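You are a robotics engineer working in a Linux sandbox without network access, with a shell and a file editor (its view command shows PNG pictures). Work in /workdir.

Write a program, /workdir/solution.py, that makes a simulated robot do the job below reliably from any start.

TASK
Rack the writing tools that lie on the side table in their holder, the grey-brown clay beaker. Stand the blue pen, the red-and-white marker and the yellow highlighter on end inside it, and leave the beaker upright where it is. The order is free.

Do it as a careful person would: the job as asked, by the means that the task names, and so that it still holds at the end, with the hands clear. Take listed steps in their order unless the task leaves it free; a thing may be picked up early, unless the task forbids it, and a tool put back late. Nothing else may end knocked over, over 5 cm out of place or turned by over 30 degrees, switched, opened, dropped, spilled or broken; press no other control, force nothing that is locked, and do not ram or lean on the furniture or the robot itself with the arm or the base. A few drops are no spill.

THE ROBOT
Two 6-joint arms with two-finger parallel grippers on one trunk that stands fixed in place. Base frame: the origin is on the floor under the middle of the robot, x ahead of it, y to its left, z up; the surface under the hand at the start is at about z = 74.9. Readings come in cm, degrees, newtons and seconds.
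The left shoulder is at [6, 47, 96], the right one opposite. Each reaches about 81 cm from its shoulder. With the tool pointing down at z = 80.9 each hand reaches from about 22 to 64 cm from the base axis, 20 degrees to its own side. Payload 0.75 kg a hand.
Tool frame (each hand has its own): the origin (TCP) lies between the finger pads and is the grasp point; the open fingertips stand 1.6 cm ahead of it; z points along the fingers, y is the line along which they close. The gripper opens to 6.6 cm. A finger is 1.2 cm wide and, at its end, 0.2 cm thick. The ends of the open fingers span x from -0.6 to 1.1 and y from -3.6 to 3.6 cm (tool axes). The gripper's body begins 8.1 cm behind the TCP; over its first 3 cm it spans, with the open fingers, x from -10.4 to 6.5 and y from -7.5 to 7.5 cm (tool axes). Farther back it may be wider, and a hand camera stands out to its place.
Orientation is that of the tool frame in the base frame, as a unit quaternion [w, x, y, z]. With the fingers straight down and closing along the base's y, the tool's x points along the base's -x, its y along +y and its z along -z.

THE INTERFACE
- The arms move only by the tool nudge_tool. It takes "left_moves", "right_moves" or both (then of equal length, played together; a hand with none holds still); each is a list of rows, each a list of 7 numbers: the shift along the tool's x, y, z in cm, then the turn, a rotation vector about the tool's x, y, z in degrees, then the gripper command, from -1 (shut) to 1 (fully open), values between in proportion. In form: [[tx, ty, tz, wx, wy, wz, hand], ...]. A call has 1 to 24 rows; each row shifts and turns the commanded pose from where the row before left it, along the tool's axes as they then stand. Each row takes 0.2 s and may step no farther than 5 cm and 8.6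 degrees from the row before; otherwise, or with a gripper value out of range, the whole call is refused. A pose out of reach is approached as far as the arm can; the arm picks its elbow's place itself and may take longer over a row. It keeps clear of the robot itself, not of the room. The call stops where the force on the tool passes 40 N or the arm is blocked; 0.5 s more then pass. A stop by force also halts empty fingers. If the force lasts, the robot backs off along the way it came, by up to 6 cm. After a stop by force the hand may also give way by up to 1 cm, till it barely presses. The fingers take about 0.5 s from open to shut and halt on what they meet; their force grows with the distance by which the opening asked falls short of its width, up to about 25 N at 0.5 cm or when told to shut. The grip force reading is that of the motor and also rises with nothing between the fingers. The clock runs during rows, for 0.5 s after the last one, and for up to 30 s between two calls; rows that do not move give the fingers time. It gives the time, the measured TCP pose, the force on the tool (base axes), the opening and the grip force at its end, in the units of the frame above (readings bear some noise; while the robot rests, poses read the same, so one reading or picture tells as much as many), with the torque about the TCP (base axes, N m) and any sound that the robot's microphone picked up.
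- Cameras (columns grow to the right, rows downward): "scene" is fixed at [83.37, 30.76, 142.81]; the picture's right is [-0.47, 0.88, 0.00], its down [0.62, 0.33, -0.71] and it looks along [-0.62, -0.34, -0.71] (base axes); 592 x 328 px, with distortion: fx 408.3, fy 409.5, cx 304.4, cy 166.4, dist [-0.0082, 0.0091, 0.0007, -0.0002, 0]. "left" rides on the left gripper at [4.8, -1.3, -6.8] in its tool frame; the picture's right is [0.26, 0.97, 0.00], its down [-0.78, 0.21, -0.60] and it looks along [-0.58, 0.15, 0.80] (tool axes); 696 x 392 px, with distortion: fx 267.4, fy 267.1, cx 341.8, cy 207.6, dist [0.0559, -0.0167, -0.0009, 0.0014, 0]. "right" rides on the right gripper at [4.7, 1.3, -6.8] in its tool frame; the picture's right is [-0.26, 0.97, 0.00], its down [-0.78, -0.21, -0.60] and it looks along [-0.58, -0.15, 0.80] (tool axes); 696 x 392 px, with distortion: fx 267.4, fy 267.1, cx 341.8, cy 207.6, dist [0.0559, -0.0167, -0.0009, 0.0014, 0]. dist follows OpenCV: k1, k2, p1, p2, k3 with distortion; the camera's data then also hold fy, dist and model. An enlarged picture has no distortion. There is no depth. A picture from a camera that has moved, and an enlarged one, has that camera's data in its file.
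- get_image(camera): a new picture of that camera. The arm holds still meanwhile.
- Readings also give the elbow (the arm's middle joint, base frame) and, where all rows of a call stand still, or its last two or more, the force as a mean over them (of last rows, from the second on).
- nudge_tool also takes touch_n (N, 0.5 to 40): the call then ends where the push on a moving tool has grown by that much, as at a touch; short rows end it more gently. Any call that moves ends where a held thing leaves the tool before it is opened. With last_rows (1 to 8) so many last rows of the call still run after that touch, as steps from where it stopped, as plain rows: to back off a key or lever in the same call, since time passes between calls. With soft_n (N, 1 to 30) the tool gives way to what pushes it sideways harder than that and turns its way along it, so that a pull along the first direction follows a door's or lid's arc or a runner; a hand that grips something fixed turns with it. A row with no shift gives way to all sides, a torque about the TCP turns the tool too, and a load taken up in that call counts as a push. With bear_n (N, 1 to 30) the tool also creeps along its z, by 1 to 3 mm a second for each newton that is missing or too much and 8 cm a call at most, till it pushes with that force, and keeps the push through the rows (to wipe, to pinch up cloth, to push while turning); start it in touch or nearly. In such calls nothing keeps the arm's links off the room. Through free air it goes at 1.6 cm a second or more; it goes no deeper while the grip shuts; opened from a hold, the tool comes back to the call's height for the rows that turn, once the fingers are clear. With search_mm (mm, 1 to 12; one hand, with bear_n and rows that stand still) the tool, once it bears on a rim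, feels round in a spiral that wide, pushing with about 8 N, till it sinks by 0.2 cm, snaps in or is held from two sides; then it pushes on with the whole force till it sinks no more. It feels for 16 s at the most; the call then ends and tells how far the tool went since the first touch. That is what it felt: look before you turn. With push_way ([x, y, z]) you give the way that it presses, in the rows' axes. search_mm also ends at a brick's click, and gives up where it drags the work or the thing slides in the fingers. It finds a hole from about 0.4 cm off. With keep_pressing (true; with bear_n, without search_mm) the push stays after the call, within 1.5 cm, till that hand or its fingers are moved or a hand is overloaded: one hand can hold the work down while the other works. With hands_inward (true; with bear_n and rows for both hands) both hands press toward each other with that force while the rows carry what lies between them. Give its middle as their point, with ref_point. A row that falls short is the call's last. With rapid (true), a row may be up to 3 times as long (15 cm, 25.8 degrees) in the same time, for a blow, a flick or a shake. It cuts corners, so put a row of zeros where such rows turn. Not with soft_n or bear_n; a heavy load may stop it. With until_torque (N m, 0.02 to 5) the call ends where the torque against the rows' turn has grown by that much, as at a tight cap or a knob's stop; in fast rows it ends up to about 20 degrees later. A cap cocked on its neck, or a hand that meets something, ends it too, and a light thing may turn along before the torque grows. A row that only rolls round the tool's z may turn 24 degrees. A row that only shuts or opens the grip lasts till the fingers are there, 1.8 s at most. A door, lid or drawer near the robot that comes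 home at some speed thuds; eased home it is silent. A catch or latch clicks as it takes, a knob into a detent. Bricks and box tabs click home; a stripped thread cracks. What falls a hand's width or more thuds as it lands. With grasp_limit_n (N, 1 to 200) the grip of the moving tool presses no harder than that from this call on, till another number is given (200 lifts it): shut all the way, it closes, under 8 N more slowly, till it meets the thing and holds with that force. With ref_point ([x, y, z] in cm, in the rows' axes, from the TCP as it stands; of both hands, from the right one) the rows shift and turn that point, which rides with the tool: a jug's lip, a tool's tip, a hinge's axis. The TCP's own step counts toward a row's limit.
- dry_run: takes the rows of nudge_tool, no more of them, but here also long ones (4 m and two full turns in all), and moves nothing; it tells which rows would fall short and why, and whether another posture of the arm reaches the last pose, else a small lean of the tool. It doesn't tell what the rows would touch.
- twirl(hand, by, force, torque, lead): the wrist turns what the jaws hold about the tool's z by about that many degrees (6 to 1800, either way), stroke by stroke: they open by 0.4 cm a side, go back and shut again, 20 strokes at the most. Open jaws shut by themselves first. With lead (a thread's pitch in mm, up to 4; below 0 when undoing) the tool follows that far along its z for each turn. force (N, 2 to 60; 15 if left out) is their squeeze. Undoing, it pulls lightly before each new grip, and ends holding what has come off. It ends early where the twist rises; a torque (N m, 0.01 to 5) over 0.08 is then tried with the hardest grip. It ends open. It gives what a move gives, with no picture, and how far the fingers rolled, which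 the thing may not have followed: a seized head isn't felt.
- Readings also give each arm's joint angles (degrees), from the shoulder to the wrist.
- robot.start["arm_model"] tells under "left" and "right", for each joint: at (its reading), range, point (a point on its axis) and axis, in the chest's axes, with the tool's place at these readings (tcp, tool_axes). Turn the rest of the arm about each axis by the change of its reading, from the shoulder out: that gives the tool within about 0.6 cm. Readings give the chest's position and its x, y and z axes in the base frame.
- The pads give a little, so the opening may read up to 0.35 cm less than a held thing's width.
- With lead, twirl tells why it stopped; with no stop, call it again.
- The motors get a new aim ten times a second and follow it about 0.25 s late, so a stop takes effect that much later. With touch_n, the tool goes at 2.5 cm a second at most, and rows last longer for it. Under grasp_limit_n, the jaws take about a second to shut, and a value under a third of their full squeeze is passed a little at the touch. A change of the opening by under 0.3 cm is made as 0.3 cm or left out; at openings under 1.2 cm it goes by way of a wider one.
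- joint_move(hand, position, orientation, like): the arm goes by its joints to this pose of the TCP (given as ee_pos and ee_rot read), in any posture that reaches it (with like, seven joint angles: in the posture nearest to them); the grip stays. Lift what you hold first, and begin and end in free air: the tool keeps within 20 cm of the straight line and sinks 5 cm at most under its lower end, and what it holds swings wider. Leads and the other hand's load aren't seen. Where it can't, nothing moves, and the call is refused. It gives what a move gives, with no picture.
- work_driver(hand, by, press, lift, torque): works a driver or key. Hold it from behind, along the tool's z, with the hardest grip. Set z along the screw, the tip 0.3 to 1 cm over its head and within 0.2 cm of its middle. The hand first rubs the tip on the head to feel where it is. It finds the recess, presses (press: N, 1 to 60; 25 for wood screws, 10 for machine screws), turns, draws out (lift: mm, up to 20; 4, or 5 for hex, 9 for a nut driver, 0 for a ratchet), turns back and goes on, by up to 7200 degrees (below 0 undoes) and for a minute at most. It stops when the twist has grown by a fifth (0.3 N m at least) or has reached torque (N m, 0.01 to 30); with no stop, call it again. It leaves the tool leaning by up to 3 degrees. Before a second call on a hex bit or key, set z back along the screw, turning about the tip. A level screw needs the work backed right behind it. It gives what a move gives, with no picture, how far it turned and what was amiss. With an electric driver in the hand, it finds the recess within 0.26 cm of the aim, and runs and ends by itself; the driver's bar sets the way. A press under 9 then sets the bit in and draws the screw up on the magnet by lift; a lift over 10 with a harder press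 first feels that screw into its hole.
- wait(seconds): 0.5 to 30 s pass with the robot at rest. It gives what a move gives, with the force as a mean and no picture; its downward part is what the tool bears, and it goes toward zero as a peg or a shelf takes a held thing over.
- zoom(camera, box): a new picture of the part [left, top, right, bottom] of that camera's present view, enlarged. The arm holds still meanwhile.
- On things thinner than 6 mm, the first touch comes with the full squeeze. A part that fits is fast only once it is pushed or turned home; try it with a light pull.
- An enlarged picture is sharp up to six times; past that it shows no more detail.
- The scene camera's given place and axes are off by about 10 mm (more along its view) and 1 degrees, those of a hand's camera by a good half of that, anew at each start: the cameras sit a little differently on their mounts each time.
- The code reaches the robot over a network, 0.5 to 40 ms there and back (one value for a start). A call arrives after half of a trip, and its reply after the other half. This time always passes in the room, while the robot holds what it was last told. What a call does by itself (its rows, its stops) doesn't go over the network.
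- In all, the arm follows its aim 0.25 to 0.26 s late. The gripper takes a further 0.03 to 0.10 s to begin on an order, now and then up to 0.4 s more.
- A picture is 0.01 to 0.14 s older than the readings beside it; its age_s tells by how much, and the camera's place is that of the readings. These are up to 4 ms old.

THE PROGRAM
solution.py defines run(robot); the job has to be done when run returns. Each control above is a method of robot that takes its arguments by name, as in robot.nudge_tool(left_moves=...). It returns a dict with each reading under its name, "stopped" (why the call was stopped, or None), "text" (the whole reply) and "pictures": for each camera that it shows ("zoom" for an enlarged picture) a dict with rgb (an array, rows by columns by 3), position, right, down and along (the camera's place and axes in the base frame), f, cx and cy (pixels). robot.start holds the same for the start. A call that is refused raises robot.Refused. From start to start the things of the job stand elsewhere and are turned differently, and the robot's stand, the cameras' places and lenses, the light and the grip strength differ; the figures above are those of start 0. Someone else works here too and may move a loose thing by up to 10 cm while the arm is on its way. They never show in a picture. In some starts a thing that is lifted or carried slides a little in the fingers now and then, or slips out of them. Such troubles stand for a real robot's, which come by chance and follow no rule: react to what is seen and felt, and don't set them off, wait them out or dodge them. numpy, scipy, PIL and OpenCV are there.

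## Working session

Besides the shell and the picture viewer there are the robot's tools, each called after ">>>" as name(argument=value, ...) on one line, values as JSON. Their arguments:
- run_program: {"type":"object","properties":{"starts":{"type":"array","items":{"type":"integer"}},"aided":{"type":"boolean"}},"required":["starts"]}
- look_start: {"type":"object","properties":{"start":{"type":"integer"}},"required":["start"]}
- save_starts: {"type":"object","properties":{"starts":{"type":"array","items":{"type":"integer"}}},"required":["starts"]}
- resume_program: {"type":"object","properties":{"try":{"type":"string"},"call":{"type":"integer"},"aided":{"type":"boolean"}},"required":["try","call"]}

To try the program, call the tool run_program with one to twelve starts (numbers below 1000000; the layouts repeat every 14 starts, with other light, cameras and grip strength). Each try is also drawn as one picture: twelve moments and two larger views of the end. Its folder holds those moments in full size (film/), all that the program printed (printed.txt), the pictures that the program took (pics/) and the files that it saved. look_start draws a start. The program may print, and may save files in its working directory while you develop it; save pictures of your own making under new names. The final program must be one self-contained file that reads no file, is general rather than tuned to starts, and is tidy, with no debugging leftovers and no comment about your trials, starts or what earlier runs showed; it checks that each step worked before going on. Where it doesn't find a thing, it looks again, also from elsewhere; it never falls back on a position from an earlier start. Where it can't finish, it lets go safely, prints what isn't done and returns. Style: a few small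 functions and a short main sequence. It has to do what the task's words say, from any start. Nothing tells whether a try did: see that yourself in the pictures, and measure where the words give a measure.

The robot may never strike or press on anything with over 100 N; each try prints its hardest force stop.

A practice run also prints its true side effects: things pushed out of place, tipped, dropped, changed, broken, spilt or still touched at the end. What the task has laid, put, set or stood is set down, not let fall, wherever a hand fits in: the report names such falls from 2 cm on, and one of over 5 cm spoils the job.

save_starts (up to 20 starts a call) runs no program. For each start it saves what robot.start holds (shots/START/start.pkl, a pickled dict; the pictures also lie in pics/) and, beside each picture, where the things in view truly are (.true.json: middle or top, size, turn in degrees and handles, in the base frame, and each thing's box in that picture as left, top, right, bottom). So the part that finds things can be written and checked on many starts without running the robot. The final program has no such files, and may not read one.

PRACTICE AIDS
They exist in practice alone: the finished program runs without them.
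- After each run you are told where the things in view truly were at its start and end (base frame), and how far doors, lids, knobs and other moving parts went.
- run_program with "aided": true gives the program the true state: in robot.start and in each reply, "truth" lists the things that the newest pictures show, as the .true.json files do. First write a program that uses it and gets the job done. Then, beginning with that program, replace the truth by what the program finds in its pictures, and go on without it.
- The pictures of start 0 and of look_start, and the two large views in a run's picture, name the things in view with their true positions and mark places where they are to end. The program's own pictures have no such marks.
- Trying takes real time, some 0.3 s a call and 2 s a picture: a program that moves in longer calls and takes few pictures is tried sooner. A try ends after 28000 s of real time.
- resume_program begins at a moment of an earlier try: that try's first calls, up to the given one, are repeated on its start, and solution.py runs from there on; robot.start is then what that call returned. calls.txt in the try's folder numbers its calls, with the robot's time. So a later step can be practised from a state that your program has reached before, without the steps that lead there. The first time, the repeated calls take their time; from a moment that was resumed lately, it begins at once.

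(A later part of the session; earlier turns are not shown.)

```bash
cd /workdir && cat src/c_arm.py && cat src/z_dev.py && cat ed.py lg.sh
```

```text
# ---------------------------------------------------------------- arms

UPPER_ARM, FOREARM, HAND, ELBOW_BEND = 30.59, 30.0, 19.97, 11.3
JOINT_LOW, JOINT_HIGH = np.array([[-100, -90, 41, -160, 16, -156], [100, 66, 165, 160, 112, 156]])
JOINT_RESERVE = np.array([20, 3.5, 8, 14, 11, 18])  # beyond those limits, kept for corrections
CAMERA = np.array([4.8, 0, -6.8])
# The hand's shape as balls (x, y, z, radius) in the tool frame; a finger's y counts from its pad.
FINGER_BALLS = np.array([(0, 0.1, 0.9, 0.7), (0, 0.3, -0.6, 1.2), (0, 0.6, -2.6, 1.9),
                         (1.5, 1.5, -5, 1.6), (-1.5, 1.5, -5, 1.6), (0, 1.5, -7, 2.2)])
PALM_BALLS = np.array([(x, y, -9.8, 1.9) for x in (-1.3, 1.3) for y in (-6, -3, 0, 3, 6)]
                      + [(-8, 0, -10.8, 3), (-4, 0, -12.5, 2), (5.2, 0, -7.4, 1.9),
                         (0, 0, -13.5, 3), (0, 0, -17, 3), (0, 0, -20, 3.3)])


@dataclass
class Grip:
    """A pen in a hand: its pose in the tool frame, gripped end first, and the order (1 or -1) of those ends."""
    pen: Thing
    pose: np.ndarray
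    order: int

    def hand_pose(self, target, closing):
        """TCP and tool axes that put the pen at the target pose, the fingers closing along about that direction."""
        axes = frame(axis_of(target), closing) @ frame(axis_of(self.pose), Y).T
        return target[1] - axes @ self.pose[1], axes


class Arm:
    """Kinematics, readings and commanded pose (aim) of one arm."""

    def __init__(self, robot, side):
        self.robot, self.side, self.sign = robot, side, 1 if side == "right" else -1
        self.shoulder = np.add(robot.start["chest position"], robot.start["arm_model"][side]["point"][1])
        self.offset = np.zeros(3)
        self.read(robot.start)
        self.aim, self.aim_axes, self.opening = self.tcp, self.axes, 6.6
        self.grip = None

    def read(self, reply):
        self.tcp = reply[f"{self.side}_ee_pos"] + self.offset
        self.axes = Rotation.from_quat(np.roll(reply[f"{self.side}_ee_rot"], -1)).as_matrix()
        self.joints = np.delete(reply[f"{self.side}_joint angles"], 2)
        self.width, self.push = reply[f"{self.side}_width"], reply[f"{self.side}_contact_force"][2]
        self.eye = self.tcp + self.axes @ CAMERA

    def correct(self, shift):
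        """Takes the whole arm to stand so far from where it was thought to."""
        self.offset, self.shoulder, self.tcp, self.aim = np.add([self.offset, self.shoulder, self.tcp, self.aim], shift)

    def forward(self, q):
        """TCP, tool axes and elbow at the joint angles q."""
        waist = turn(Z, self.sign * q[0])
        elbow = self.shoulder + waist @ turn(Y, q[1] + ELBOW_BEND) @ Z * UPPER_ARM
        forearm = waist @ turn(Y, q[1] + q[2])
        axes = forearm @ turn(Z, self.sign * q[3]) @ turn(Y, q[4]) @ turn(Z, self.sign * q[5])
        return elbow + forearm[:, 2] * FOREARM + axes[:, 2] * HAND, axes, elbow

    def inverse(self, tcp, axes, spare=0):
        """Joint angles for the pose that keep so many degrees from their limits, or None."""
        wrist = tcp - HAND * axes[:, 2] - self.shoulder
        reach = norm(wrist)
        if not 10 < reach < UPPER_ARM + FOREARM:
            return None
        bearing, slope = np.degrees(np.arctan2(wrist[1], wrist[0])), angle(wrist, Z)
        at_shoulder, at_wrist = (np.degrees(np.arccos((reach ** 2 + a ** 2 - b ** 2) / (2 * reach * a)))
                                 for a, b in ((UPPER_ARM, FOREARM), (FOREARM, UPPER_ARM)))
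        rest = (turn(Z, bearing) @ turn(Y, slope + at_wrist)).T @ axes
        roll, spin = np.degrees(np.arctan2([rest[1, 2], rest[2, 1]], [rest[0, 2], -rest[2, 0]]))
        q = np.array([self.sign * bearing, slope - at_shoulder - ELBOW_BEND, at_shoulder + at_wrist + ELBOW_BEND,
                      self.sign * roll, angle(rest[:, 2], Z), self.sign * spin])
        return q if np.all((q > JOINT_LOW + spare) & (q < JOINT_HIGH - spare)) else None

    def balls(self, q, opening):
        """Middles and radii of balls that fill the fingers (first), the hand and the arm."""
        tcp, axes, elbow = self.forward(q)
        finger = FINGER_BALLS + [0, opening / 2, 0, 0]
        hand = np.vstack([finger, finger * [1, -1, 1, 1], PALM_BALLS])
        links = np.vstack(np.linspace([self.shoulder, tcp - HAND * axes[:, 2]], elbow, 8))
        return np.vstack([tcp + hand[:, :3] @ axes.T, links]), np.r_[hand[:, 3], np.full(len(links), 3.2)]

    def held_pose(self):
        return self.tcp + self.grip.pose @ self.axes.T

    def play(self, steps):
        """Moves the aim by up to 24 short steps; raises Retry if the arm is stopped or loses what it holds."""
        rows = []
        for tcp, axes in steps:
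            rows.append([*((tcp - self.aim) @ self.aim_axes), *twist(self.aim_axes, axes), self.opening / 3.3 - 1])
            self.aim, self.aim_axes = tcp, axes
        reply = self.robot.nudge_tool(**{f"{self.side}_moves": np.array(rows).tolist()})
        self.read(reply)
        trouble = reply["stopped"] or ("now the measured" in reply["text"] and "the arm fell short")
        if trouble:
            self.aim, self.aim_axes = self.tcp, self.axes
        if self.grip and (self.width < 0.8 * self.grip.pen.radius or "left the tool" in reply["text"]):
            trouble, self.grip = f"the {self.grip.pen.name} slipped out", None
        if trouble:
            raise Retry(trouble)

    def follow(self, poses):
        """Moves the aim through the poses."""
        steps = []
        for (start, start_axes), (tcp, axes) in zip([(self.aim, self.aim_axes), *poses], poses):
            rotation = twist(start_axes, axes)
            shares = np.linspace(0, 1, int(max(norm(tcp - start) / (2 if self.grip else 3), norm(rotation) / 8)) + 2)[1:]
            steps += [(start + share * (tcp - start), start_axes @ turn(rotation, share)) for share in shares]
        for first in range(0, len(steps), 24):
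            self.play(steps[first:first + 24])
        say("   move", self.side, self.tcp, "err", self.tcp - self.aim, "F", self.push, "w", self.width, "q", self.joints.round().astype(int).tolist())  # dev

    def move(self, tcp, axes=None):
        axes = self.aim_axes if axes is None else axes
        if self.inverse(tcp, axes, -JOINT_RESERVE) is None:
            raise Retry("a pose is out of reach")
        self.follow([(tcp, axes)])

    def steer(self, tcp, axes, drop=0):
        """Moves down to the pose, making up for the way that the soft joints trail the aim.

        The hand sags on a level move, so any shift to the side is made drop cm higher up.
        """
        aim = tcp + 0.7 * (self.aim - self.tcp) * FLAT - 0.6 * Z
        if drop:
            self.move(self.within_reach(aim, drop * Z, axes), axes)
        self.move(aim, axes)

    def set_opening(self, opening, rows=2):
        self.opening = opening
        self.follow([(self.aim, self.aim_axes)] * rows)

    def within_reach(self, tcp, up, axes):
        """The point so far up from tcp, lowered or drawn toward the shoulder as far as the reach demands."""
        inward = unit((self.shoulder - tcp) * FLAT)
        points = (tcp + share * up + back * inward for share in (1, 0.7, 0.4) for back in (0, 0.5, 1, 2, 4))
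        return next((point for point in points if self.inverse(point, axes, -JOINT_RESERVE / 2) is not None), tcp)

    def rise(self, height, direction=Z):
        self.move(self.within_reach(self.aim, height * direction, self.aim_axes))




import builtins, pickle, time
_LOG, _OUT, _TRUTH, _T = [], [], {}, [0]
_NM = {'pen': 'pen', 'marker': 'marker pen', 'highlighter': 'highlighter', 'beaker': 'clay beaker', 'bottle': 'glass water bottle'}
def _f(a):
    if isinstance(a, (float, np.floating)): return f'{a:.2f}'
    if isinstance(a, np.ndarray): return str((np.round(a, 1) + 0).tolist()).replace(' ', '')
    if isinstance(a, list): return '[' + ','.join(_f(x) for x in a) + ']'
    return str(a)
def say(*a): _OUT.append(f'{_T[0]:5.0f} ' + ' '.join(_f(x) for x in a))
def print(*a): say('!!', *a); builtins.print(*a)
def note(tag, views, thing, pose, **kw):
    t = _TRUTH.get(_NM[thing.name]) if thing else None
    extra = []
    if t and pose is not None:
        extra = ['TRUE-err', pose.mean(0) - t['centre']]
        if 'rel' in kw: extra += ['REL-err', kw['rel'].mean(0) - (np.array(t['centre']) - _TRUTH['clay beaker']['centre'] + [0, 0, 4.7]), 'foot', t['foot_top_z'][0]]
    say(f'  #{len(_LOG)}', tag, thing and thing.name, [v.camera for v in views], *[x for k, v in kw.items() for x in (k, v)], *extra)
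    _LOG.append(dict(tag=tag, thing=thing and thing.name, pose=pose, kw=kw, truth=dict(_TRUTH),
                     views=[dict(camera=v.camera, origin=v.origin, axes=v.axes, pic=v.picture) for v in views]))
class _Spy:
    def __init__(s, r): s.r = r; s.start = r.start; s.Refused = r.Refused
    def __getattr__(s, n):
        def call(**kw):
            r = getattr(s.r, n)(**kw)
            for t in r.get('truth', []):
                o = _TRUTH.get(t['name'])
                if o and t['name'] in ('clay beaker', 'glass water bottle') and (norm(np.subtract(t['centre'], o['centre'])) > .25 or abs(t['tilt'] - o['tilt']) > 2): say('!! TRUE moved', t['name'], t['centre'], t['tilt'])
                _TRUTH[t['name']] = t
            _T[0] = r.get('time_s', _T[0])
            if n == 'nudge_tool':
                for l in r['text'].split('\n'):
                    if not l.startswith(('time_s', 'left_', 'right_', 'chest', 'left joints', 'right joints')): say('!! TEXT', l)
            return r
        return call
_run = run
def run(robot):
    t0 = time.process_time()
    try: _run(_Spy(robot))
    finally:
        say('cpu', time.process_time() - t0)
        open('out.txt', 'w').write('\n'.join(_OUT) + '\n')
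        for e in _LOG:
            for v in e['views']:
                if v['pic']['rgb'].ndim == 3: v['pic']['rgb'] = cv2.imencode('.jpg', v['pic']['rgb'][..., ::-1], [1, 96, cv2.IMWRITE_JPEG_SAMPLING_FACTOR, cv2.IMWRITE_JPEG_SAMPLING_FACTOR_444])[1]
        pickle.dump(_LOG, open('log.pkl', 'wb'))
import re
def sub(path, old, new):
    path='/workdir/src/'+path
    s=open(path).read()
    assert s.count(old)==1,(path,old[:60],s.count(old))
    open(path,'w').write(s.replace(old,new))
def func(path,name,new,indent=''):
    path='/workdir/src/'+path
    s=open(path).read()
    a=s.index(f'\n{indent}def {name}(')+1
    rest=s[a:].split('\n')
    n=1
    while n<len(rest) and (rest[n]=='' or rest[n].startswith(indent+' ')): n+=1
    while rest[n-1]=='' : n-=1
    old='\n'.join(rest[:n])
    if not new: old=('\n\n' if indent else '\n\n\n')+old
    assert s.count(old)==1
    open(path,'w').write(s.replace(old,new.strip('\n')))
A,B,C,D='a_head.py','b_vision.py','c_arm.py','d_job.py'
#!/bin/bash
# lg.sh run from to [v]
if [ -n "$4" ]; then F="ZZZZ"; else F="beaker[01] |locate|  move|notice|travel|stops so far"; fi
awk -v a=$2 -v b=$3 '$1>=a && $1<=b' runs/$1/out.txt | grep -v -E "$F" | cut -c1-210
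```

```bash
cd /workdir && cat src/d_job.py
```

```text
# ---------------------------------------------------------------- the room

class Room:
    """The two arms and what is known of the things on the table."""

    def __init__(self, robot):
        self.robot = robot
        self.arms = [Arm(robot, side) for side in ("left", "right")]
        self.scene_eye = np.array(robot.start["pictures"]["scene"]["position"])
        self.poses, self.racked, self.handled = {}, set(), set()
        self.attempts = dict.fromkeys(PENS, 0)
        self.scene_spots = {}  # where the scene camera last had the beaker and the bottle
        self.resting_places = []  # poses in which a pen was seen on the table
        self.snags = []  # points in the beaker where a pen's tip was held up

    def other(self, arm):
        return self.arms[arm is self.arms[0]]

    def place(self, thing, foot):
        """Notes where the beaker, with the pens in it, or the bottle stands."""
        for pen in self.racked if thing is BEAKER else ():
            self.poses[pen] = self.poses[pen] + foot - self.poses[BEAKER][0]
        self.poses[thing] = np.array([foot, foot + thing.length * Z])
        self.scene_spots.pop(thing, None)

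    def distance(self, points, skip=None):
        """From each point to the nearest thing or to the robot's own deck."""
        gaps = [np.maximum(points[..., 0] - 17, points[..., 2] - 83.5)]
        for thing, pose in self.poses.items():
            if thing is BEAKER:
                gaps.append(to_column(points, pose[0], thing.radius, thing.length))
            elif thing is BOTTLE:
                gaps.append(np.minimum(to_column(points, pose[0], 3.4, 19), to_column(points, pose[0], 1.7, 27)) - 1)
            elif thing is not skip:
                gaps.append(to_segment(points, pose) - thing.radius)
        return np.min(gaps, 0)

    def clearance(self, arm, q, opening, skip=None):
        """Least gap between the arm and anything else; the fingers may touch the table."""
        middles, radii = arm.balls(q, opening)
        others, other_radii = self.other(arm).balls(self.other(arm).joints, 6.6)
        gaps = np.minimum(self.distance(middles, skip), (norm(middles[:, None] - others) - other_radii).min(1) - 2)
        return min((gaps - radii).min(), (middles[:, 2] - radii - TABLE_Z)[2 * len(FINGER_BALLS):].min())

    def leeway(self, arm, q):
        """Least gap around the arm on its way, with its fingertips and what it holds."""
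        tcp, axes, _ = arm.forward(q)
        load = tcp + (np.linspace(*arm.grip.pose, 8) if arm.grip else 1.6 * Z[None]) @ axes.T
        return min(self.clearance(arm, q, arm.opening), self.distance(load).min() - 1, load[:, 2].min() - TABLE_Z)


def sight(arm, q, eye, target):
    """How far the arm stays from the line of sight."""
    middles, radii = arm.balls(q, 1.5)
    return (to_segment(middles, np.array([eye, target])) - radii).min()


def free_way(room, arm, start, goal):
    """Joint angles, a few degrees apart, that lead to the goal with as much room as can be found."""
    at_ends = np.array([room.leeway(arm, start), room.leeway(arm, goal)]) - 0.5
    for spread in np.linspace(0, 50, 500):
        via = (start + goal) / 2 + spread * RNG.normal(size=6) * [0.5, 0.6, 0.6, 1, 0.6, 1]
        via = np.clip(via, JOINT_LOW, JOINT_HIGH)
        path = np.vstack([np.linspace(a, b, int(abs(a - b).max() / 4) + 2)[1:] for a, b in ((start, via), (via, goal))])
        needed = np.minimum((at_ends + abs(path[:, None] - [start, goal]).max(2) / 15).min(1), 6 - spread / 15)
        if all(room.leeway(arm, q) > need for q, need in zip(path, needed)):
            say("  travel", arm.side, "spread", spread, "steps", len(path), at_ends)  # dev
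            return np.vstack([start, path])
    raise Retry(f"no free way for the {arm.side} arm")


def keep_over_table(room, arm, path):
    """Bends the way of a carried pen down and toward the middle of the things, away from the table's edges."""
    middle = np.mean([pose.mean(0) for pose in room.poses.values()], 0) * FLAT + TABLE_Z * Z
    for _, i, way in itertools.product(range(25), range(1, len(path) - 1), (FLAT, Z)):
        tcp, axes, _ = arm.forward(path[i])
        q = arm.inverse(tcp + unit((middle - tcp - axes @ arm.grip.pose.mean(0)) * way), axes)
        if q is not None and abs(q - path[[i - 1, i + 1]]).max() < 6 and room.leeway(arm, q) > 6:
            path[i] = q


def travel(room, arm, goal):
    """Takes the arm, and what it holds, to the joint angles."""
    start = arm.inverse(arm.aim, arm.aim_axes, -JOINT_RESERVE)
    path = free_way(room, arm, arm.joints if start is None else start, goal)
    if arm.grip:
        say("  way0", np.array([(lambda t, a, _: t + a @ arm.grip.pose.mean(0))(*arm.forward(q)) for q in path[::len(path) // 8 + 1]]).round())  # dev
        keep_over_table(room, arm, path)
        say("  way1", np.array([(lambda t, a, _: t + a @ arm.grip.pose.mean(0))(*arm.forward(q)) for q in path[::len(path) // 8 + 1]]).round())  # dev
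    arm.follow([arm.forward(q)[:2] for q in path[1:]])
    if abs(arm.joints - goal).max() > 25:
        arm.aim, arm.aim_axes = arm.tcp, arm.axes
        raise Retry(f"the {arm.side} arm did not arrive")


def watch(room, arm, target, afresh=False, aside=False):
    """Parks the hand high up with its camera on the target; afresh, at another place than now.

    It keeps to its own side, unless the other hand holds a pen that it has to see across the scene camera's view.
    """
    other, options = room.other(arm), []
    aside = aside or not other.grip
    for distance, bearing, height in itertools.product(range(27, 56, 4), range(65, 200, 10), (112, 118)):
        tcp = target * FLAT + distance * heading(-arm.sign * bearing) + height * Z
        axes = frame(target - tcp, Z) @ frame(Z - 0.2 * X, -X).T
        q = arm.inverse(tcp, axes, 6)
        if q is None or (-arm.sign * tcp[1] < 14 and aside) or room.clearance(arm, q, 6.6) < 7:
            continue
        ray = tcp + axes @ CAMERA - target
        score = 3 * min(sight(arm, q, room.scene_eye, target), 9) - angle(ray, Z) - abs(bearing - 125) / 8
        if not aside:
            score += 0.7 * min(90 - abs(angle(ray * FLAT, (room.scene_eye - target) * FLAT) - 90), 50)
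            for point in target, *np.linspace(*other.held_pose(), 3)[1:]:
                score += 4 * min(sight(other, other.joints, target + ray, point), 4)
        if BOTTLE in room.poses:
            score += 4 * min(to_segment(np.linspace(target - 9 * Z, tcp, 30), room.poses[BOTTLE]).min(), 8)
        if afresh:
            score += 2 * min(angle(ray, arm.eye - target), 25) + 5 * RNG.random()
        options.append((score, q))
    arm.opening = 6.6
    travel(room, arm, best_of(options, f"no place for the {arm.side} hand to look from"))


def best_of(options, complaint):
    if not options:
        raise Retry(complaint)
    return max(options, key=lambda option: option[0])[1]


def look_at_beaker(room, watchers, leeway):
    """Whole and close views from two or more places, all shifted so that they agree on where the beaker is."""
    seen = [view_beaker(room.robot, camera) for camera in ["scene"] + [arm.side for arm in watchers]]
    for attempt in range(4):
        seen = [one for one in seen if one]
        agreed = max(([b for b in seen if norm(a[2] - b[2]) < 8] for a in seen), key=len, default=[])
        if len(agreed) >= 2:
            break
        if attempt == 3:
            raise Retry("the beaker is not seen standing on the table")
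        arm = watchers[attempt % len(watchers)]
        watch(room, arm, seen[0][2] + 9 * Z if seen else somewhere_on_table(), afresh=True)
        seen.append(view_beaker(room.robot, arm.side))
    wholes, closes, feet = zip(*agreed)
    foot = np.mean(feet, 0) * FLAT + TABLE_Z * Z
    if BEAKER not in room.poses or norm(foot - room.poses[BEAKER][0]) > leeway:
        room.place(BEAKER, foot)
    for whole, close, foot in agreed:
        whole.origin = close.origin = close.origin + room.poses[BEAKER][0] - foot
    say("  beaker", room.poses[BEAKER][0], [v.camera for v in wholes], np.array(feet) - room.poses[BEAKER][0])  # dev
    return wholes, closes


def notice_moves(room):
    """Follows the beaker and the bottle if the scene camera shows that someone has moved them."""
    view, moved = View(room.robot, "scene"), False
    for thing in (BEAKER, BOTTLE):
        pose, score = find_on_table(thing, view)
        note("notice", [view], thing, pose, score=score)  # dev
        if score > 0.6 and thing in room.poses:
            shift = pose[0] - room.scene_spots.setdefault(thing, pose[0])
            if norm(shift) > 2:
                room.place(thing, room.poses[thing][0] + shift)
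                room.scene_spots[thing], moved = pose[0], True
    return moved


def somewhere_on_table():
    return np.r_[WORK_AREA.mean(0) + RNG.uniform(-12, 8, 2), TABLE_Z]


def survey(room, afresh=False):
    """Parks both hands and finds everything anew."""
    target = room.poses[BEAKER][1] if BEAKER in room.poses else np.r_[WORK_AREA.mean(0), TABLE_Z]
    for arm in sorted(room.arms, key=lambda arm: arm.tcp[2]):
        watch(room, arm, (target + somewhere_on_table()) / 2 if afresh else target, afresh)
        arm.correct(-arm.offset)
    wholes, closes = look_at_beaker(room, room.arms, 0)
    room.racked, room.scene_spots = set(), {}
    for pen in PENS:
        last = room.poses.pop(pen, None)
        pose, lying = locate(pen, wholes, room.poses[BEAKER])
        if pen in room.handled:
            inside, standing = find_in_beaker(pen, closes, room.poses[BEAKER], last)
            say("  verdict", pen.name, "standing", standing, "lying", lying)  # dev
            if standing > max(0.2, 0.7 * lying):
                pose = inside
                room.racked.add(pen)
        if pose is not None:
            room.poses[pen] = pose
            room.resting_places += [pose] * (pen not in room.racked)
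    if (pose := locate(BOTTLE, wholes, room.poses[BEAKER])[0]) is not None:
        room.poses[BOTTLE] = pose
    notice_moves(room)


def locate(thing, views, beaker):
    """The thing's pose on the table, or None, and the summed score of the views that agree on it."""
    found = []
    for view in views:
        pose, score = find_closely(thing, view)
        note("locate", [view], thing, pose, score=score)  # dev
        if score > 0.25 and to_segment(beaker[0], pose) > 3:
            found.append((pose, score))
    found.sort(key=lambda one: -one[1])
    totals = [sum(score for other, score in found if norm((other - pose).mean(0)) < 4) for pose, _ in found]
    return (found[np.argmax(totals)][0], max(totals)) if found else (None, 0)


# ---------------------------------------------------------------- planning

def grip_at(pen, order, lean):
    """The grip got on a lying pen when the hand leans back over the gripped end, fingertips on the table."""
    along, _, down = turn(Y, -lean).T
    corner = np.array([-0.6 * np.sign(lean), 0, 1.6])
    head = Z * (corner @ down - pen.radius) / down[2] - along * pen.hold
    return Grip(pen, np.array([head, head + along * pen.length]), order)


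def pick_opening(pen):
    return 2 * pen.radius + 2.2


def table_pose(grip, lying, roll):
    """Hand pose with the pen lying on the table, the hand rolled about it out of the upright."""
    along = axis_of(lying)
    return grip.hand_pose(lying, turn(along, roll) @ np.cross(along, Z))


def table_options(room, arm, grip, lying):
    """Ways (score, (roll, joints of a pose above)) for the arm to come down on the lying pen with this grip."""
    along = axis_of(lying)
    for roll in (0, 8, -8, 16, -16, 24, -24):
        tcp, axes = table_pose(grip, lying, roll)
        up = unit(np.cross(axes[:, 1], along)) + along * max(0.45 - axes[:, 2] @ along, 0)  # keeps the pen in view
        low, at = arm.inverse(tcp - 1.5 * Z, axes), arm.inverse(tcp, axes)
        above = [q for height in (13, 10, 7) if (q := arm.inverse(tcp + height * up, axes)) is not None]
        if low is None or at is None or not above or abs(above[0] - low).max() > 70:
            continue
        gap = min(min(room.clearance(arm, q, pick_opening(grip.pen), grip.pen) for q in (at, above[-1])),
                  room.clearance(arm, above[0], 6.6, grip.pen) - 2)
        if gap > 0.3:
            score = 4 * np.log(min(gap, 4)) - (roll / 11) ** 2 + ease(low) + ease(above[0]) + len(above) / 2
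            yield score, (roll, above[0])


def ease(q):
    """0 where the joints have room to spare, less near their limits."""
    return -(ramp(np.minimum(q - JOINT_LOW, JOINT_HIGH - q), np.array([10, 8, 25, 25, 15, 25]), 0) ** 2).sum()


def slots(room, pen):
    """The best places (score, standing pose, entry point of the tip) for the pen, leaning on the rim all around."""
    middle = room.poses[BEAKER][0] * FLAT
    rings = np.linspace(0.5, FLOOR_RADIUS - pen.radius - 0.25, 4)
    feet = np.vstack([radius * heading(np.arange(0, 360, 15)) for radius in rings])
    found = []
    for side in heading(np.arange(0, 360, 30)):
        rim = side * (MOUTH_RADIUS - pen.radius - 0.2)
        foot, entry = np.tile(feet, (3, 1)), np.vstack([feet + share * (rim - feet) for share in (0, 0.3, 0.6)])
        tip, gate = middle + foot + FLOOR_Z * Z, middle + entry + RIM_Z * Z
        body = unit(middle + rim + RIM_Z * Z - tip) * pen.length
        deep = np.vstack([np.linspace(tip, gate, 12), np.linspace(tip, tip + body, 16)])
        high = np.vstack([np.linspace(gate - Z, gate + 5 * Z, 7), np.linspace(gate, gate + body / 2, 7)])
        deep_gap, high_gap = np.full(len(tip), 0.7), np.minimum(MOUTH_RADIUS - pen.radius - norm(entry), 1.3)
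        for other in room.racked:
            deep_gap = np.minimum(deep_gap, to_segment(deep, room.poses[other]).min(0) - other.radius - pen.radius)
            high_gap = np.minimum(high_gap, to_segment(high, room.poses[other]).min(0) - other.radius - pen.radius)
        score = 6 * (deep_gap + high_gap) - norm(foot - 0.5 * side) * (2 - len(room.racked)) - angle(body, Z) / 15
        for snag in room.snags:
            score -= 5 * ramp(norm(deep - snag).min(0), 2, 0)
        best = np.argmax(score)
        if high_gap[best] > 0.3:
            found.append((score[best], np.array([tip[best] + body[best], tip[best]]), gate[best]))
    return found


def hover_height(room):
    """Height for a carried pen's tip that clears the beaker and the pens in it."""
    return max([RIM_Z] + [room.poses[pen][:, 2].max() for pen in room.racked])


def rack_options(room, arm, grip, places):
    """Ways (score, (standing pose, entry point, joints of a pose above)) to stand the gripped pen in the beaker."""
    rim = room.poses[BEAKER][1]
    inward = unit((arm.shoulder - rim) * FLAT)
    for (merit, standing, gate), closing in itertools.product(places, heading(np.arange(0, 360, 10))):
        tcp, axes = grip.hand_pose(standing, closing)
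        down = arm.inverse(tcp, axes, 1)
        entering = None if down is None else arm.inverse(tcp + gate - standing[1] + 2 * Z, axes, 1)
        if entering is None or np.abs(entering - down).max() > 50:
            continue
        over = tcp + gate - standing[1] + (hover_height(room) - RIM_Z) * Z
        above = [q for back in (0, 2, 4) if (q := arm.inverse(over + 5.5 * Z + back * inward, axes)) is not None]
        if not above or arm.inverse(over + Z, axes) is None:
            continue
        gaps = [room.clearance(arm, q, 2 * grip.pen.radius + 1, grip.pen) for q in (down, entering, above[0])]
        if gaps[0] < -0.4 or min(gaps[1:]) < 1.5:
            continue
        middles, radii = arm.balls(down, 0)
        palm_gap = (room.distance(middles, grip.pen) - radii)[2 * len(FINGER_BALLS):].min()
        view = min(sight(arm, entering, room.scene_eye, rim), sight(arm, entering, room.scene_eye, gate + 6 * Z) + 1, 3.5)
        score = merit + 2.5 * min(gaps[0], 0.8) + min(palm_gap, *gaps[1:], 4) + view + ease(down) + ease(entering)
        if palm_gap > 1.2:
            yield score + len(above) / 2 - abs(down[3]) / 100, (standing, gate, above[0])


def plan_pick(room, pen, pose, to_rack=True):
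    """The best (arm, grip, roll, joints above) to take the lying pen, such that this arm can also rack it."""
    places = sorted(slots(room, pen), key=lambda place: -place[0])
    options = []
    for arm, order, lean in itertools.product(room.arms, (1, -1), (27, 18, 9, 1)):
        grip = grip_at(pen, order, lean)
        score, way = max(table_options(room, arm, grip, pose[::order]), key=lambda option: option[0], default=(0, None))
        if way and to_rack:
            score += max((option[0] for option in rack_options(room, arm, grip, places)), default=-np.inf)
        if way and score > -np.inf:
            options.append((score + lean / 20 + (room.attempts[pen] - 1) * RNG.random(), (arm, grip, *way)))
    return best_of(options, f"the {pen.name} cannot be reached")


# ---------------------------------------------------------------- steps

def lower(arm, tcp, axes, step):
    """Goes down to the pose step by step. Returns False as soon as something holds the hand up."""
    start = arm.tcp
    for point in np.linspace(start, tcp, int(abs(start[2] - tcp[2]) / step) + 2)[1:]:
        arm.steer(point, axes)
        lag = arm.tcp[2] - arm.aim[2]
        if lag > 1.6 or (lag > 0.9 and arm.push > 12):
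            return False
    return True


def check_pen(room, grip, view):
    """The pen's pose as the hand's camera has it; raises Retry if it is not where the grip was planned for."""
    pen, planned = grip.pen, room.poses[grip.pen]
    seen, score = find_on_table(pen, view, planned.mean(0), 12)
    if score < 0.5:
        seen, score = track_on_table(pen, view, planned)
    note("hover", [view], pen, seen, score=score, shift=seen - planned)  # dev
    same = 1 if angle(axis_of(seen), axis_of(planned)) < 90 else -1
    if score < 0.1 or norm(seen[::same] - planned).max() > 6 or angle(axis_of(seen[::same]), axis_of(planned)) > 22:
        raise Retry(f"the {pen.name} is not where it was")
    grip.order *= same
    return seen


def aim_at_pen(room, arm, grip, roll):
    """Brings the open fingers down over the pen, guided by the hand's own camera. Returns the pose to grip in."""
    pen = grip.pen
    shut = View(room.robot, arm.side)
    arm.set_opening(6.6)
    view = View(room.robot, arm.side)
    mount = camera_offset(shut, view, arm.tcp, arm.axes)
    view.origin += mount
    seen = check_pen(room, grip, view)
    if notice_moves(room):
        raise Retry("the beaker or the bottle is not where it was")
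    arm.correct((room.poses[pen] - seen).mean(0))
    seen += arm.offset
    arm.set_opening(pick_opening(pen))
    for height in (4.5, 2.5, 2.5, 2.5):
        tcp, axes = table_pose(grip, seen[::grip.order], roll)
        arm.steer(tcp + height * Z, axes, drop=3)
        view = View(room.robot, arm.side)
        view.origin += mount + arm.offset
        seen, score = track_on_table(pen, view, seen)
        tcp, axes = table_pose(grip, seen[::grip.order], roll)
        note("hover", [view], pen, seen, score=score, off=tcp - arm.tcp)  # dev
        if score < 0.05:
            break
        if height < 3 and norm((tcp - arm.tcp) * FLAT) < 0.8:
            return tcp, axes
    raise Retry(f"the {pen.name} is not under the fingers")


def pick(room, arm, grip, roll, above):
    """Takes the pen off the table."""
    pen = grip.pen
    arm.set_opening(0)
    travel(room, arm, above)
    arm.set_opening(0)
    tcp, axes = aim_at_pen(room, arm, grip, roll)
    lower(arm, tcp - 2.5 * Z, axes, 0.6)
    sink = abs(axes[2, 1]) * (pick_opening(pen) / 2 - pen.radius)
    say("  touch", arm.tcp - tcp, "sink", sink)  # dev
    arm.move(arm.aim * FLAT + (arm.tcp[2] - 0.3) * Z)
    arm.opening = 2 * pen.radius + 0.4
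    arm.move(arm.aim - 1.5 * sink * Z)
    arm.set_opening(0)
    if not 1.2 * pen.radius < arm.width < 2.6 * pen.radius:
        arm.set_opening(pick_opening(pen))
        raise Retry(f"the fingers missed the {pen.name}")
    arm.grip = grip
    room.handled.add(pen)
    del room.poses[pen]
    arm.rise(8)


def measure_grip(room, arm, doubt):
    """Corrects arm and grip so that the pen is read where it is seen against the beaker. Returns the tip's shift."""
    beaker, grip, expected = room.poses[BEAKER], arm.grip, arm.held_pose()
    moved = notice_moves(room)
    wholes, _ = look_at_beaker(room, [room.other(arm)], 5)
    if moved or room.poses[BEAKER] is not beaker:
        raise Retry("the beaker or the bottle is not where it was")
    views = [whole.closer(expected.mean(0), 9 + 2 * doubt) for whole in wholes]
    seen = find_in_air(grip.pen, views, expected[::grip.order], doubt)[::grip.order]
    at_head, at_tip = seen - expected
    arm.correct((at_head + (at_tip - at_head) * grip.pen.hold / grip.pen.length) * FLAT)
    grip.pose = (seen - arm.tcp) @ arm.axes
    return norm(at_tip)


def tip_pose(arm, tip, direction):
    """Hand pose near the present one that puts the held pen's tip there, pointing that way."""
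    axes = swing(arm.aim_axes @ axis_of(arm.grip.pose), direction) @ arm.aim_axes
    return tip - axes @ arm.aim_axes.T @ arm.axes @ arm.grip.pose[1], axes


def enter_beaker(room, arm, gate, direction):
    """Brings the held pen's tip over its entry point, checked in the pictures, and down into the beaker's mouth."""
    measure_grip(room, arm, 2.0)
    for _ in range(5):
        arm.steer(*tip_pose(arm, gate * FLAT + (hover_height(room) + 1.3) * Z, direction), drop=3.5)
        measure_grip(room, arm, 0.8)
        say("  off gate", arm.held_pose()[1] - gate, angle(axis_of(arm.held_pose()), direction))  # dev
        if norm((arm.held_pose()[1] - gate) * FLAT) < 0.45:
            break
    else:
        raise Retry(f"the {arm.grip.pen.name} does not come to rest over the beaker")
    return lower(arm, *tip_pose(arm, gate - 0.5 * Z, direction), 1.5) and measure_grip(room, arm, 0.6) < 1.2


def rack(room, arm):
    """Stands the held pen in the beaker and lets go."""
    pen = arm.grip.pen
    notice_moves(room)
    standing, gate, above = best_of(list(rack_options(room, arm, arm.grip, slots(room, pen))),
                                    f"no way into the beaker for the {pen.name}")
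    direction = axis_of(standing)
    say(" rack", pen.name, standing - room.poses[BEAKER][0], "gate", gate - room.poses[BEAKER][0], "above", above)  # dev
    travel(room, arm, above)
    watch(room, room.other(arm), room.poses[BEAKER][1])
    if enter_beaker(room, arm, gate, direction):
        lower(arm, *tip_pose(arm, standing[1], direction), 1.0)
    say("  bottom", arm.held_pose() - standing)  # dev
    note("release", [View(room.robot, c).closer(room.poses[BEAKER][1], 12) for c in ("scene", room.other(arm).side)], pen, arm.held_pose(), rel=arm.held_pose() - room.poses[BEAKER][0])  # dev
    if arm.held_pose()[1, 2] > FLOOR_Z + 1.5:
        room.snags.append(arm.held_pose()[1])
        raise Retry(f"the {pen.name} met something on its way into the beaker")
    let_go(room, arm, 1.2)
    arm.rise(8, -direction)
    note("left", [View(room.robot, c).closer(room.poses[BEAKER][1], 12) for c in ("scene", room.other(arm).side)], pen, room.poses[pen])  # dev
    arm.rise(4, Z - arm.aim_axes[:, 2] * FLAT)


def let_go(room, arm, play):
    grip, pose = arm.grip, arm.held_pose()
    arm.move(arm.aim * FLAT + (arm.tcp[2] + 0.2) * Z)
    arm.grip, room.poses[grip.pen] = None, pose[::grip.order]
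    arm.set_opening(2 * grip.pen.radius + play, 3)


def free_spots(room, pen):
    """Lying poses at or between the places where things have been seen on the table, the roomiest first."""
    hull = cv2.convexHull(np.float32(np.vstack([*room.resting_places, room.poses[BEAKER]])[:, :2]))
    middles = np.column_stack([RNG.uniform(hull.min((0, 1)), hull.max((0, 1)), (600, 2)), np.zeros(600)])
    poses = pose_from(middles, heading(RNG.uniform(0, 360, 600)), pen.length)
    poses = resting(pen, np.vstack([poses, room.resting_places, np.flip(room.resting_places, 1)]))
    inset = np.array([min(cv2.pointPolygonTest(hull, tuple(end[:2]), True) for end in pose) for pose in poses])
    gaps = room.distance(np.linspace(poses[:, 0], poses[:, 1], 10), pen).min(0)
    return [poses[i] for i in np.argsort(-np.minimum(gaps, 9) - np.minimum(inset, 3)) if inset[i] > -1 and gaps[i] > 2]


def lay_down(room, arm):
    """Lays the held pen on the table, if possible where one of the arms can rack it from."""
    grip, options = arm.grip, []
    for lying in free_spots(room, grip.pen):
        ways = list(table_options(room, arm, grip, lying))
        if ways:
            options.append((can_rack(room, grip.pen, lying[::grip.order]), (lying, *best_of(ways, ""))))
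            if options[-1][0] or len(options) == 12:
                break
    lying, roll, above = best_of(options, f"no place to lay the {grip.pen.name} down")
    say(" lay down", lying, roll)  # dev
    travel(room, arm, above)
    tcp, axes = table_pose(grip, lying, roll)
    arm.steer(tcp + 3.5 * Z, axes)
    lower(arm, tcp - 3 * Z, axes, 0.6)
    let_go(room, arm, 1.5)
    arm.rise(8)


def can_rack(room, pen, pose):
    try:
        return bool(plan_pick(room, pen, pose))
    except Retry:
        return False


def put_away(room, pen):
    """Picks the pen up and racks it, unless it has to be handed to the other arm by way of the table."""
    room.attempts[pen] += 1
    direct = can_rack(room, pen, room.poses[pen])
    arm, *way = plan_pick(room, pen, room.poses[pen], direct)
    say("== pick", pen.name, arm.side, "order", way[0].order, "lean", 90 - angle(axis_of(way[0].pose), Z), "roll", way[1], direct)  # dev
    room.snags = []
    pick(room, arm, *way)
    for _ in range(4 if direct else 0):
        with carrying_on():
            rack(room, arm)
        if not arm.grip:
            return
        arm.rise(max(hover_height(room) + 5 - arm.held_pose()[1, 2], 1))
        watch(room, room.other(arm), room.poses[BEAKER][1], aside=True)


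def free_hands(room):
    """Lifts the hands from among the things and lays down what they still hold."""
    for arm in room.arms:
        if arm.tcp[2] < RIM_Z + 8:
            with carrying_on():
                arm.rise(10)
        if arm.grip:
            lay_down(room, arm)


def run(robot):
    room, afresh = Room(robot), False
    for _ in range(20):
        with carrying_on():
            free_hands(room)
            survey(room, afresh)
            if len(room.racked) == len(PENS):
                print("The pen, the marker and the highlighter stand in the beaker.")
                return
            lying = [pen for pen in PENS if pen in room.poses and pen not in room.racked]
            afresh = not lying
            if lying:
                put_away(room, min(lying, key=lambda pen: room.attempts[pen] // 3))
    with carrying_on():
        free_hands(room)
        survey(room)
    print("Not seen standing in the beaker:", ", ".join(pen.name for pen in PENS if pen not in room.racked) or "none")
```

```bash
cd /workdir && for s in 8 11 0 13; do echo "=== $s"; grep -B9 -m2 "touch " runs/011_start$s/out.txt | grep -E "move|touch" | cut -c1-130; done
```

```text
=== 8
   33    move left [38.5,12.9,81.2] err [0.0,-0.4,-0.3] F -3.30 w 3.88 q [54,32,98,-36,43,-91]
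   34    move left [38.7,12.9,79.3] err [0.2,-0.4,0.8] F 5.40 w 3.88 q [54,34,99,-38,40,-88]
   35    move left [38.7,12.9,78.9] err [0.2,-0.4,0.8] F 5.60 w 3.88 q [54,34,99,-39,40,-87]
   35    move left [38.7,12.8,78.4] err [0.1,-0.4,0.8] F 4.90 w 3.88 q [54,35,99,-40,39,-86]
   36    move left [38.7,12.9,77.7] err [0.1,-0.3,0.7] F 5.80 w 3.88 q [54,36,99,-40,38,-86]
   37    move left [38.6,13.0,77.0] err [0.0,-0.3,0.6] F 5.60 w 3.88 q [54,37,99,-41,38,-85]
   38    move left [38.6,13.0,76.4] err [-0.1,-0.2,0.5] F 7.80 w 3.86 q [54,38,99,-41,37,-85]
   38    move left [38.7,13.0,76.4] err [-0.1,-0.3,1.1] F 16.50 w 3.96 q [54,38,99,-42,37,-84]
   38   touch [0.0,-0.2,-0.2] sink 0.00
   80    move left [47.1,15.2,80.1] err [-0.3,0.1,-1.4] F -5.00 w 3.88 q [26,56,53,26,84,45]
   80    move left [47.6,14.9,79.3] err [0.2,-0.2,0.8] F 4.60 w 3.88 q [26,57,54,26,81,44]
   81    move left [47.5,14.9,78.9] err [0.1,-0.1,0.8] F 4.60 w 3.88 q [26,57,55,27,80,44]
   82    move left [47.4,15.0,78.0] err [-0.1,0.0,0.5] F 5.00 w 3.88 q [26,58,55,27,80,44]
   83    move left [47.3,15.0,77.3] err [-0.3,0.0,0.3] F 5.80 w 3.88 q [26,59,54,27,80,44]
   84    move left [47.5,14.9,76.8] err [-0.2,0.0,0.5] F 7.40 w 3.88 q [26,60,53,27,80,44]
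   84    move left [47.5,14.9,76.8] err [-0.1,-0.1,1.0] F 12.50 w 3.92 q [26,60,53,27,79,44]
   84   touch [0.1,-0.1,0.2] sink 0.15
=== 11
   30    move left [47.0,18.7,80.7] err [0.0,0.1,-0.8] F -4.50 w 3.77 q [24,45,74,26,76,37]
   31    move left [47.3,18.5,79.2] err [0.3,-0.1,0.7] F 5.20 w 3.77 q [24,47,74,26,74,36]
   32    move left [47.2,18.5,78.6] err [0.2,-0.1,0.6] F 5.50 w 3.77 q [24,48,74,26,73,36]
   33    move left [47.1,18.5,77.9] err [0.0,0.0,0.5] F 4.90 w 3.77 q [24,48,74,26,73,35]
   34    move left [47.1,18.5,77.3] err [-0.1,0.0,0.4] F 5.10 w 3.77 q [24,49,74,26,72,35]
   34    move left [47.2,18.5,76.8] err [0.0,0.0,0.4] F 5.30 w 3.77 q [24,50,73,26,72,35]
   35    move left [47.3,18.4,76.5] err [0.1,0.0,0.7] F 9.60 w 3.81 q [24,50,73,26,72,35]
   36    move left [47.3,18.4,76.5] err [0.2,-0.1,1.3] F 14.30 w 3.88 q [24,50,73,26,72,35]
   36   touch [0.2,-0.1,-0.1] sink 0.15
  109    move left [29.4,7.9,78.6] err [0.2,-0.1,0.6] F 5.30 w 3.98 q [63,29,108,-16,27,-145]
  110    move left [29.4,7.8,78.1] err [0.2,-0.2,0.7] F 5.80 w 3.98 q [63,30,108,-16,26,-144]
  110    move left [29.4,7.8,77.5] err [0.2,-0.2,0.6] F 4.80 w 3.98 q [63,30,108,-17,26,-144]
  111    move left [29.4,7.7,77.2] err [0.3,-0.4,0.9] F 5.40 w 3.98 q [63,31,108,-17,25,-144]
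  112    move left [29.5,7.8,77.1] err [0.3,-0.4,1.4] F 6.40 w 3.98 q [63,31,108,-17,25,-144]
  112    move left [29.5,7.8,77.1] err [0.4,-0.5,1.9] F 5.80 w 3.98 q [63,31,108,-17,25,-144]
  112   touch [0.2,-0.3,0.5] sink 0.00
=== 0
   31    move left [34.9,15.6,81.1] err [-0.1,-0.2,-0.4] F -5.50 w 3.87 q [57,23,116,-45,33,-70]
   32    move left [35.1,15.5,79.2] err [0.2,-0.4,0.7] F 5.90 w 3.87 q [57,26,116,-50,30,-64]
   33    move left [35.2,15.6,78.7] err [0.2,-0.2,0.6] F 5.40 w 3.87 q [56,27,116,-51,30,-64]
   33    move left [35.2,15.6,78.2] err [0.2,-0.1,0.7] F 6.90 w 3.87 q [56,28,116,-52,30,-62]
   34    move left [35.1,15.6,77.6] err [0.2,0.0,0.6] F 6.90 w 3.87 q [56,28,116,-54,29,-61]
   35    move left [35.1,15.7,76.9] err [0.1,0.0,0.5] F 6.50 w 3.87 q [56,29,116,-55,28,-59]
   36    move left [35.1,15.7,76.6] err [0.1,0.0,0.8] F 14.60 w 3.95 q [56,30,116,-56,28,-58]
   36    move left [35.2,15.6,76.6] err [0.2,-0.1,1.4] F 25.30 w 4.08 q [57,30,116,-57,28,-57]
   36   touch [0.1,-0.3,0.0] sink 0.15
  112    move left [33.2,7.9,81.1] err [0.0,-0.2,-0.4] F -5.00 w 3.98 q [48,27,108,36,24,137]
  113    move left [33.3,7.6,79.2] err [0.1,-0.4,0.8] F 5.20 w 3.98 q [48,30,108,42,21,129]
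  114    move left [33.3,7.7,78.7] err [0.0,-0.2,0.6] F 6.00 w 3.98 q [48,30,108,43,21,128]
  114    move left [33.2,7.7,77.9] err [-0.2,-0.1,0.4] F 7.10 w 3.98 q [48,32,108,44,20,127]
  115    move left [33.4,7.7,77.3] err [-0.2,0.0,0.4] F 6.70 w 3.98 q [48,33,108,45,20,126]
  116    move left [33.4,7.7,76.7] err [-0.2,0.0,0.4] F 7.30 w 3.98 q [48,34,108,47,20,124]
  117    move left [33.6,7.7,76.7] err [0.0,-0.1,0.9] F 16.20 w 3.93 q [48,34,108,49,20,122]
  117   touch [0.0,-0.2,0.1] sink 0.15
=== 13
   33    move left [38.2,15.1,80.6] err [0.0,-0.1,-0.9] F -8.20 w 3.89 q [55,28,107,-40,40,-87]
   34    move left [38.4,14.9,79.2] err [0.2,-0.3,0.7] F 6.30 w 3.89 q [55,30,108,-43,37,-83]
   34    move left [38.4,14.9,78.5] err [0.1,-0.2,0.5] F 5.60 w 3.89 q [55,31,108,-44,36,-82]
   35    move left [38.4,15.1,77.8] err [-0.1,0.0,0.4] F 6.80 w 3.89 q [55,32,108,-44,36,-81]
   36    move left [38.6,15.0,77.2] err [-0.1,0.1,0.4] F 6.60 w 3.89 q [55,33,107,-45,36,-80]
   37    move left [38.7,15.0,76.7] err [0.0,0.1,0.4] F 6.40 w 3.89 q [55,34,107,-46,35,-80]
   38    move left [38.8,15.0,76.3] err [0.0,0.0,0.5] F 10.60 w 3.86 q [55,34,107,-46,35,-79]
   38    move left [38.8,14.9,76.3] err [0.0,-0.2,1.1] F 16.40 w 3.80 q [55,34,107,-47,34,-78]
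   38   touch [-0.2,-0.3,-0.3] sink 0.00
  116    move right [30.5,-6.7,84.3] err [0.4,0.1,0.8] F 5.00 w 3.99 q [52,23,108,37,34,123]
  117    move right [30.5,-6.5,81.3] err [0.4,0.3,0.8] F 5.40 w 3.99 q [52,27,108,42,30,118]
  118    move right [30.1,-6.7,81.1] err [0.2,0.1,-0.4] F -4.60 w 3.99 q [52,27,108,41,31,119]
  119    move right [30.2,-6.4,79.3] err [0.3,0.3,0.8] F 6.20 w 3.99 q [52,30,108,45,29,113]
  120    move right [30.2,-6.4,78.8] err [0.2,0.3,0.7] F 5.00 w 3.99 q [52,30,108,46,28,112]
  120    move right [30.2,-6.4,78.4] err [0.1,0.2,0.9] F 10.20 w 3.99 q [52,31,108,47,28,111]
  121    move right [30.6,-6.4,78.4] err [0.5,0.2,1.4] F 15.80 w 3.99 q [52,31,108,48,27,110]
  121   touch [0.4,0.1,1.8] sink 0.15
```

```bash
cd /workdir && for s in 8 0 13 9; do echo "=== $s"; grep -B32 -m1 "bottom " runs/011_start$s/out.txt | grep -E "move|bottom|gate" | cut -c1-130; done
```

```text
=== 8
  102    move left [42.7,2.3,99.1] err [0.1,0.1,0.4] F 2.60 w 1.46 q [67,33,85,-87,63,116]
  103    move left [42.7,2.3,95.9] err [0.1,0.1,0.6] F 3.80 w 1.46 q [67,36,86,-90,63,122]
  103   off gate [0.1,-0.3,1.1] 1.12
  105    move left [42.7,2.5,95.1] err [0.1,0.0,0.7] F 4.60 w 1.46 q [67,37,86,-90,63,122]
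  106    move left [42.6,2.5,94.4] err [0.1,-0.1,0.7] F 4.00 w 1.46 q [67,38,87,-91,63,124]
  108    move left [42.9,2.5,93.5] err [0.1,0.1,0.7] F 3.90 w 1.46 q [67,39,88,-93,64,127]
  109    move left [42.9,2.5,92.5] err [0.1,0.2,0.6] F 4.30 w 1.46 q [67,40,88,-94,64,128]
  109    move left [42.9,2.4,91.8] err [0.1,0.1,0.9] F 4.40 w 1.46 q [67,41,88,-94,64,129]
  110    move left [42.9,2.4,90.7] err [0.2,0.1,0.8] F 3.10 w 1.46 q [67,42,88,-95,64,130]
  111    move left [42.9,2.5,89.8] err [0.3,0.0,0.8] F 4.00 w 1.46 q [67,43,88,-96,64,132]
  112    move left [42.7,2.5,88.9] err [0.1,0.0,0.9] F 4.20 w 1.46 q [68,44,88,-96,64,133]
  112    move left [42.6,2.5,87.8] err [0.0,-0.1,0.8] F 4.60 w 1.46 q [68,46,88,-96,64,134]
  113    move left [42.6,2.5,86.8] err [0.0,-0.2,0.7] F 4.30 w 1.46 q [68,47,88,-97,64,136]
  114    move left [42.7,2.6,86.0] err [0.0,-0.2,0.9] F 5.80 w 1.46 q [68,48,88,-98,65,137]
  114   bottom [[0.0,0.1,0.3],[0.1,0.0,0.3]]
=== 0
   59    move left [50.6,7.1,98.9] err [0.3,0.1,0.1] F -0.50 w 1.43 q [60,45,61,-76,77,101]
   60    move left [50.6,7.0,96.0] err [0.3,0.1,0.8] F 4.90 w 1.43 q [60,48,62,-78,77,106]
   60   off gate [0.3,0.0,1.4] 0.76
   62    move left [50.4,7.0,95.2] err [0.3,0.1,0.7] F 4.50 w 1.46 q [60,49,62,-78,77,107]
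   63    move left [50.2,7.0,94.2] err [0.2,0.1,0.6] F 5.50 w 1.46 q [60,49,63,-78,76,108]
   65    move left [50.1,6.6,93.4] err [0.1,-0.1,0.7] F 3.40 w 1.43 q [60,49,64,-78,75,109]
   65    move left [50.1,6.7,92.6] err [0.0,-0.1,0.8] F 4.60 w 1.43 q [60,50,64,-78,75,110]
   66    move left [50.1,6.8,91.6] err [0.0,-0.1,0.7] F 4.60 w 1.46 q [60,51,65,-78,74,112]
   67    move left [50.2,6.8,90.8] err [0.0,-0.1,0.8] F 4.40 w 1.43 q [60,51,65,-78,74,113]
   68    move left [50.2,6.9,89.7] err [0.0,-0.1,0.7] F 4.50 w 1.46 q [60,52,65,-78,74,114]
   68    move left [50.2,6.9,88.7] err [0.0,-0.1,0.6] F 4.40 w 1.46 q [60,54,65,-79,74,115]
   69    move left [50.1,7.0,87.8] err [0.0,0.0,0.6] F 4.60 w 1.43 q [60,54,66,-79,74,116]
   70    move left [50.1,7.1,86.6] err [-0.1,0.1,0.4] F 5.00 w 1.46 q [60,56,66,-80,74,117]
   70    move left [50.2,7.0,86.0] err [-0.1,0.1,0.7] F 8.40 w 1.46 q [60,57,65,-80,73,117]
   70   bottom [[0.0,0.1,0.1],[0.0,0.1,0.1]]
=== 13
   62    move left [40.5,1.9,98.4] err [0.0,0.1,0.3] F 0.50 w 1.45 q [72,47,57,-72,89,101]
   63    move left [40.7,1.8,95.3] err [0.1,0.0,0.7] F 5.20 w 1.45 q [71,50,59,-72,87,105]
   63   off gate [-0.1,-0.3,1.1] 0.55
   66    move left [40.5,1.8,94.5] err [0.1,-0.1,0.6] F 5.00 w 1.45 q [71,50,59,-72,87,106]
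   66    move left [40.6,1.9,93.6] err [0.1,-0.1,0.6] F 4.30 w 1.45 q [71,51,60,-72,86,107]
   68    move left [40.4,1.0,91.4] err [0.1,-0.1,-0.7] F -2.20 w 1.45 q [71,51,62,-71,83,111]
   69    move left [40.5,1.1,91.1] err [0.1,-0.2,-0.1] F 1.30 w 1.45 q [71,51,63,-71,82,112]
   70    move left [40.5,1.2,90.7] err [0.1,-0.2,0.3] F 3.40 w 1.45 q [71,51,64,-71,82,114]
   70    move left [40.5,1.3,90.0] err [0.1,-0.3,0.6] F 4.90 w 1.45 q [71,51,64,-71,82,115]
   71    move left [40.5,1.5,89.1] err [0.0,-0.2,0.5] F 4.60 w 1.45 q [70,52,65,-71,81,116]
   72    move left [40.5,1.6,88.3] err [0.0,-0.2,0.6] F 4.30 w 1.45 q [70,52,66,-71,81,117]
   73    move left [40.7,1.8,87.4] err [0.1,-0.2,0.6] F 4.50 w 1.45 q [70,53,66,-72,80,118]
   74    move left [40.7,1.9,86.6] err [0.1,-0.2,0.7] F 4.50 w 1.45 q [70,54,66,-72,80,119]
   74    move left [40.7,1.9,85.8] err [0.2,-0.3,0.7] F 5.60 w 1.45 q [70,55,66,-72,80,120]
   74   bottom [[0.0,0.0,0.2],[0.1,-0.1,0.1]]
=== 9
   67   off gate [0.4,0.3,1.4] 2.88
   69    move left [58.9,-1.1,95.3] err [-0.1,0.1,-3.3] F -9.00 w 1.56 q [49,48,61,-86,27,95]
   70    move left [59.0,-1.2,95.8] err [0.0,0.0,0.7] F 3.20 w 1.56 q [49,48,62,-94,27,104]
   70   off gate [-0.2,0.0,1.6] 2.93
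   72    move left [59.0,-1.3,94.4] err [-0.1,0.1,0.3] F 5.30 w 1.56 q [49,50,61,-94,29,103]
   73    move left [59.1,-1.5,93.3] err [0.0,0.1,0.3] F 5.00 w 1.56 q [49,51,61,-96,29,105]
   75    move left [58.6,-3.2,92.7] err [-0.1,-0.3,0.9] F 4.30 w 1.56 q [48,51,63,-108,26,124]
   76    move left [58.7,-2.8,91.8] err [0.0,-0.3,0.9] F 3.90 w 1.56 q [48,52,64,-111,26,127]
   76    move left [58.7,-2.7,90.9] err [-0.1,-0.4,0.9] F 4.70 w 1.56 q [48,52,65,-114,26,130]
   77    move left [58.8,-2.4,90.0] err [-0.1,-0.3,1.0] F 4.70 w 1.56 q [48,53,65,-116,26,133]
   78    move left [58.9,-2.3,88.8] err [-0.1,-0.2,0.7] F 5.80 w 1.56 q [47,54,65,-118,27,134]
   79    move left [59.0,-2.2,88.0] err [-0.1,-0.2,0.9] F 6.60 w 1.56 q [47,55,65,-120,27,136]
   79    move left [59.0,-2.0,87.0] err [-0.1,-0.2,0.8] F 6.50 w 1.56 q [47,56,65,-121,27,138]
   80    move left [59.1,-1.9,86.2] err [-0.1,-0.2,0.9] F 5.90 w 1.56 q [47,57,65,-123,28,140]
   81    move left [59.1,-1.9,85.6] err [-0.1,-0.4,1.3] F 8.50 w 1.56 q [47,58,65,-125,28,142]
   81   bottom [[0.0,-0.1,0.7],[0.1,-0.3,0.7]]
```

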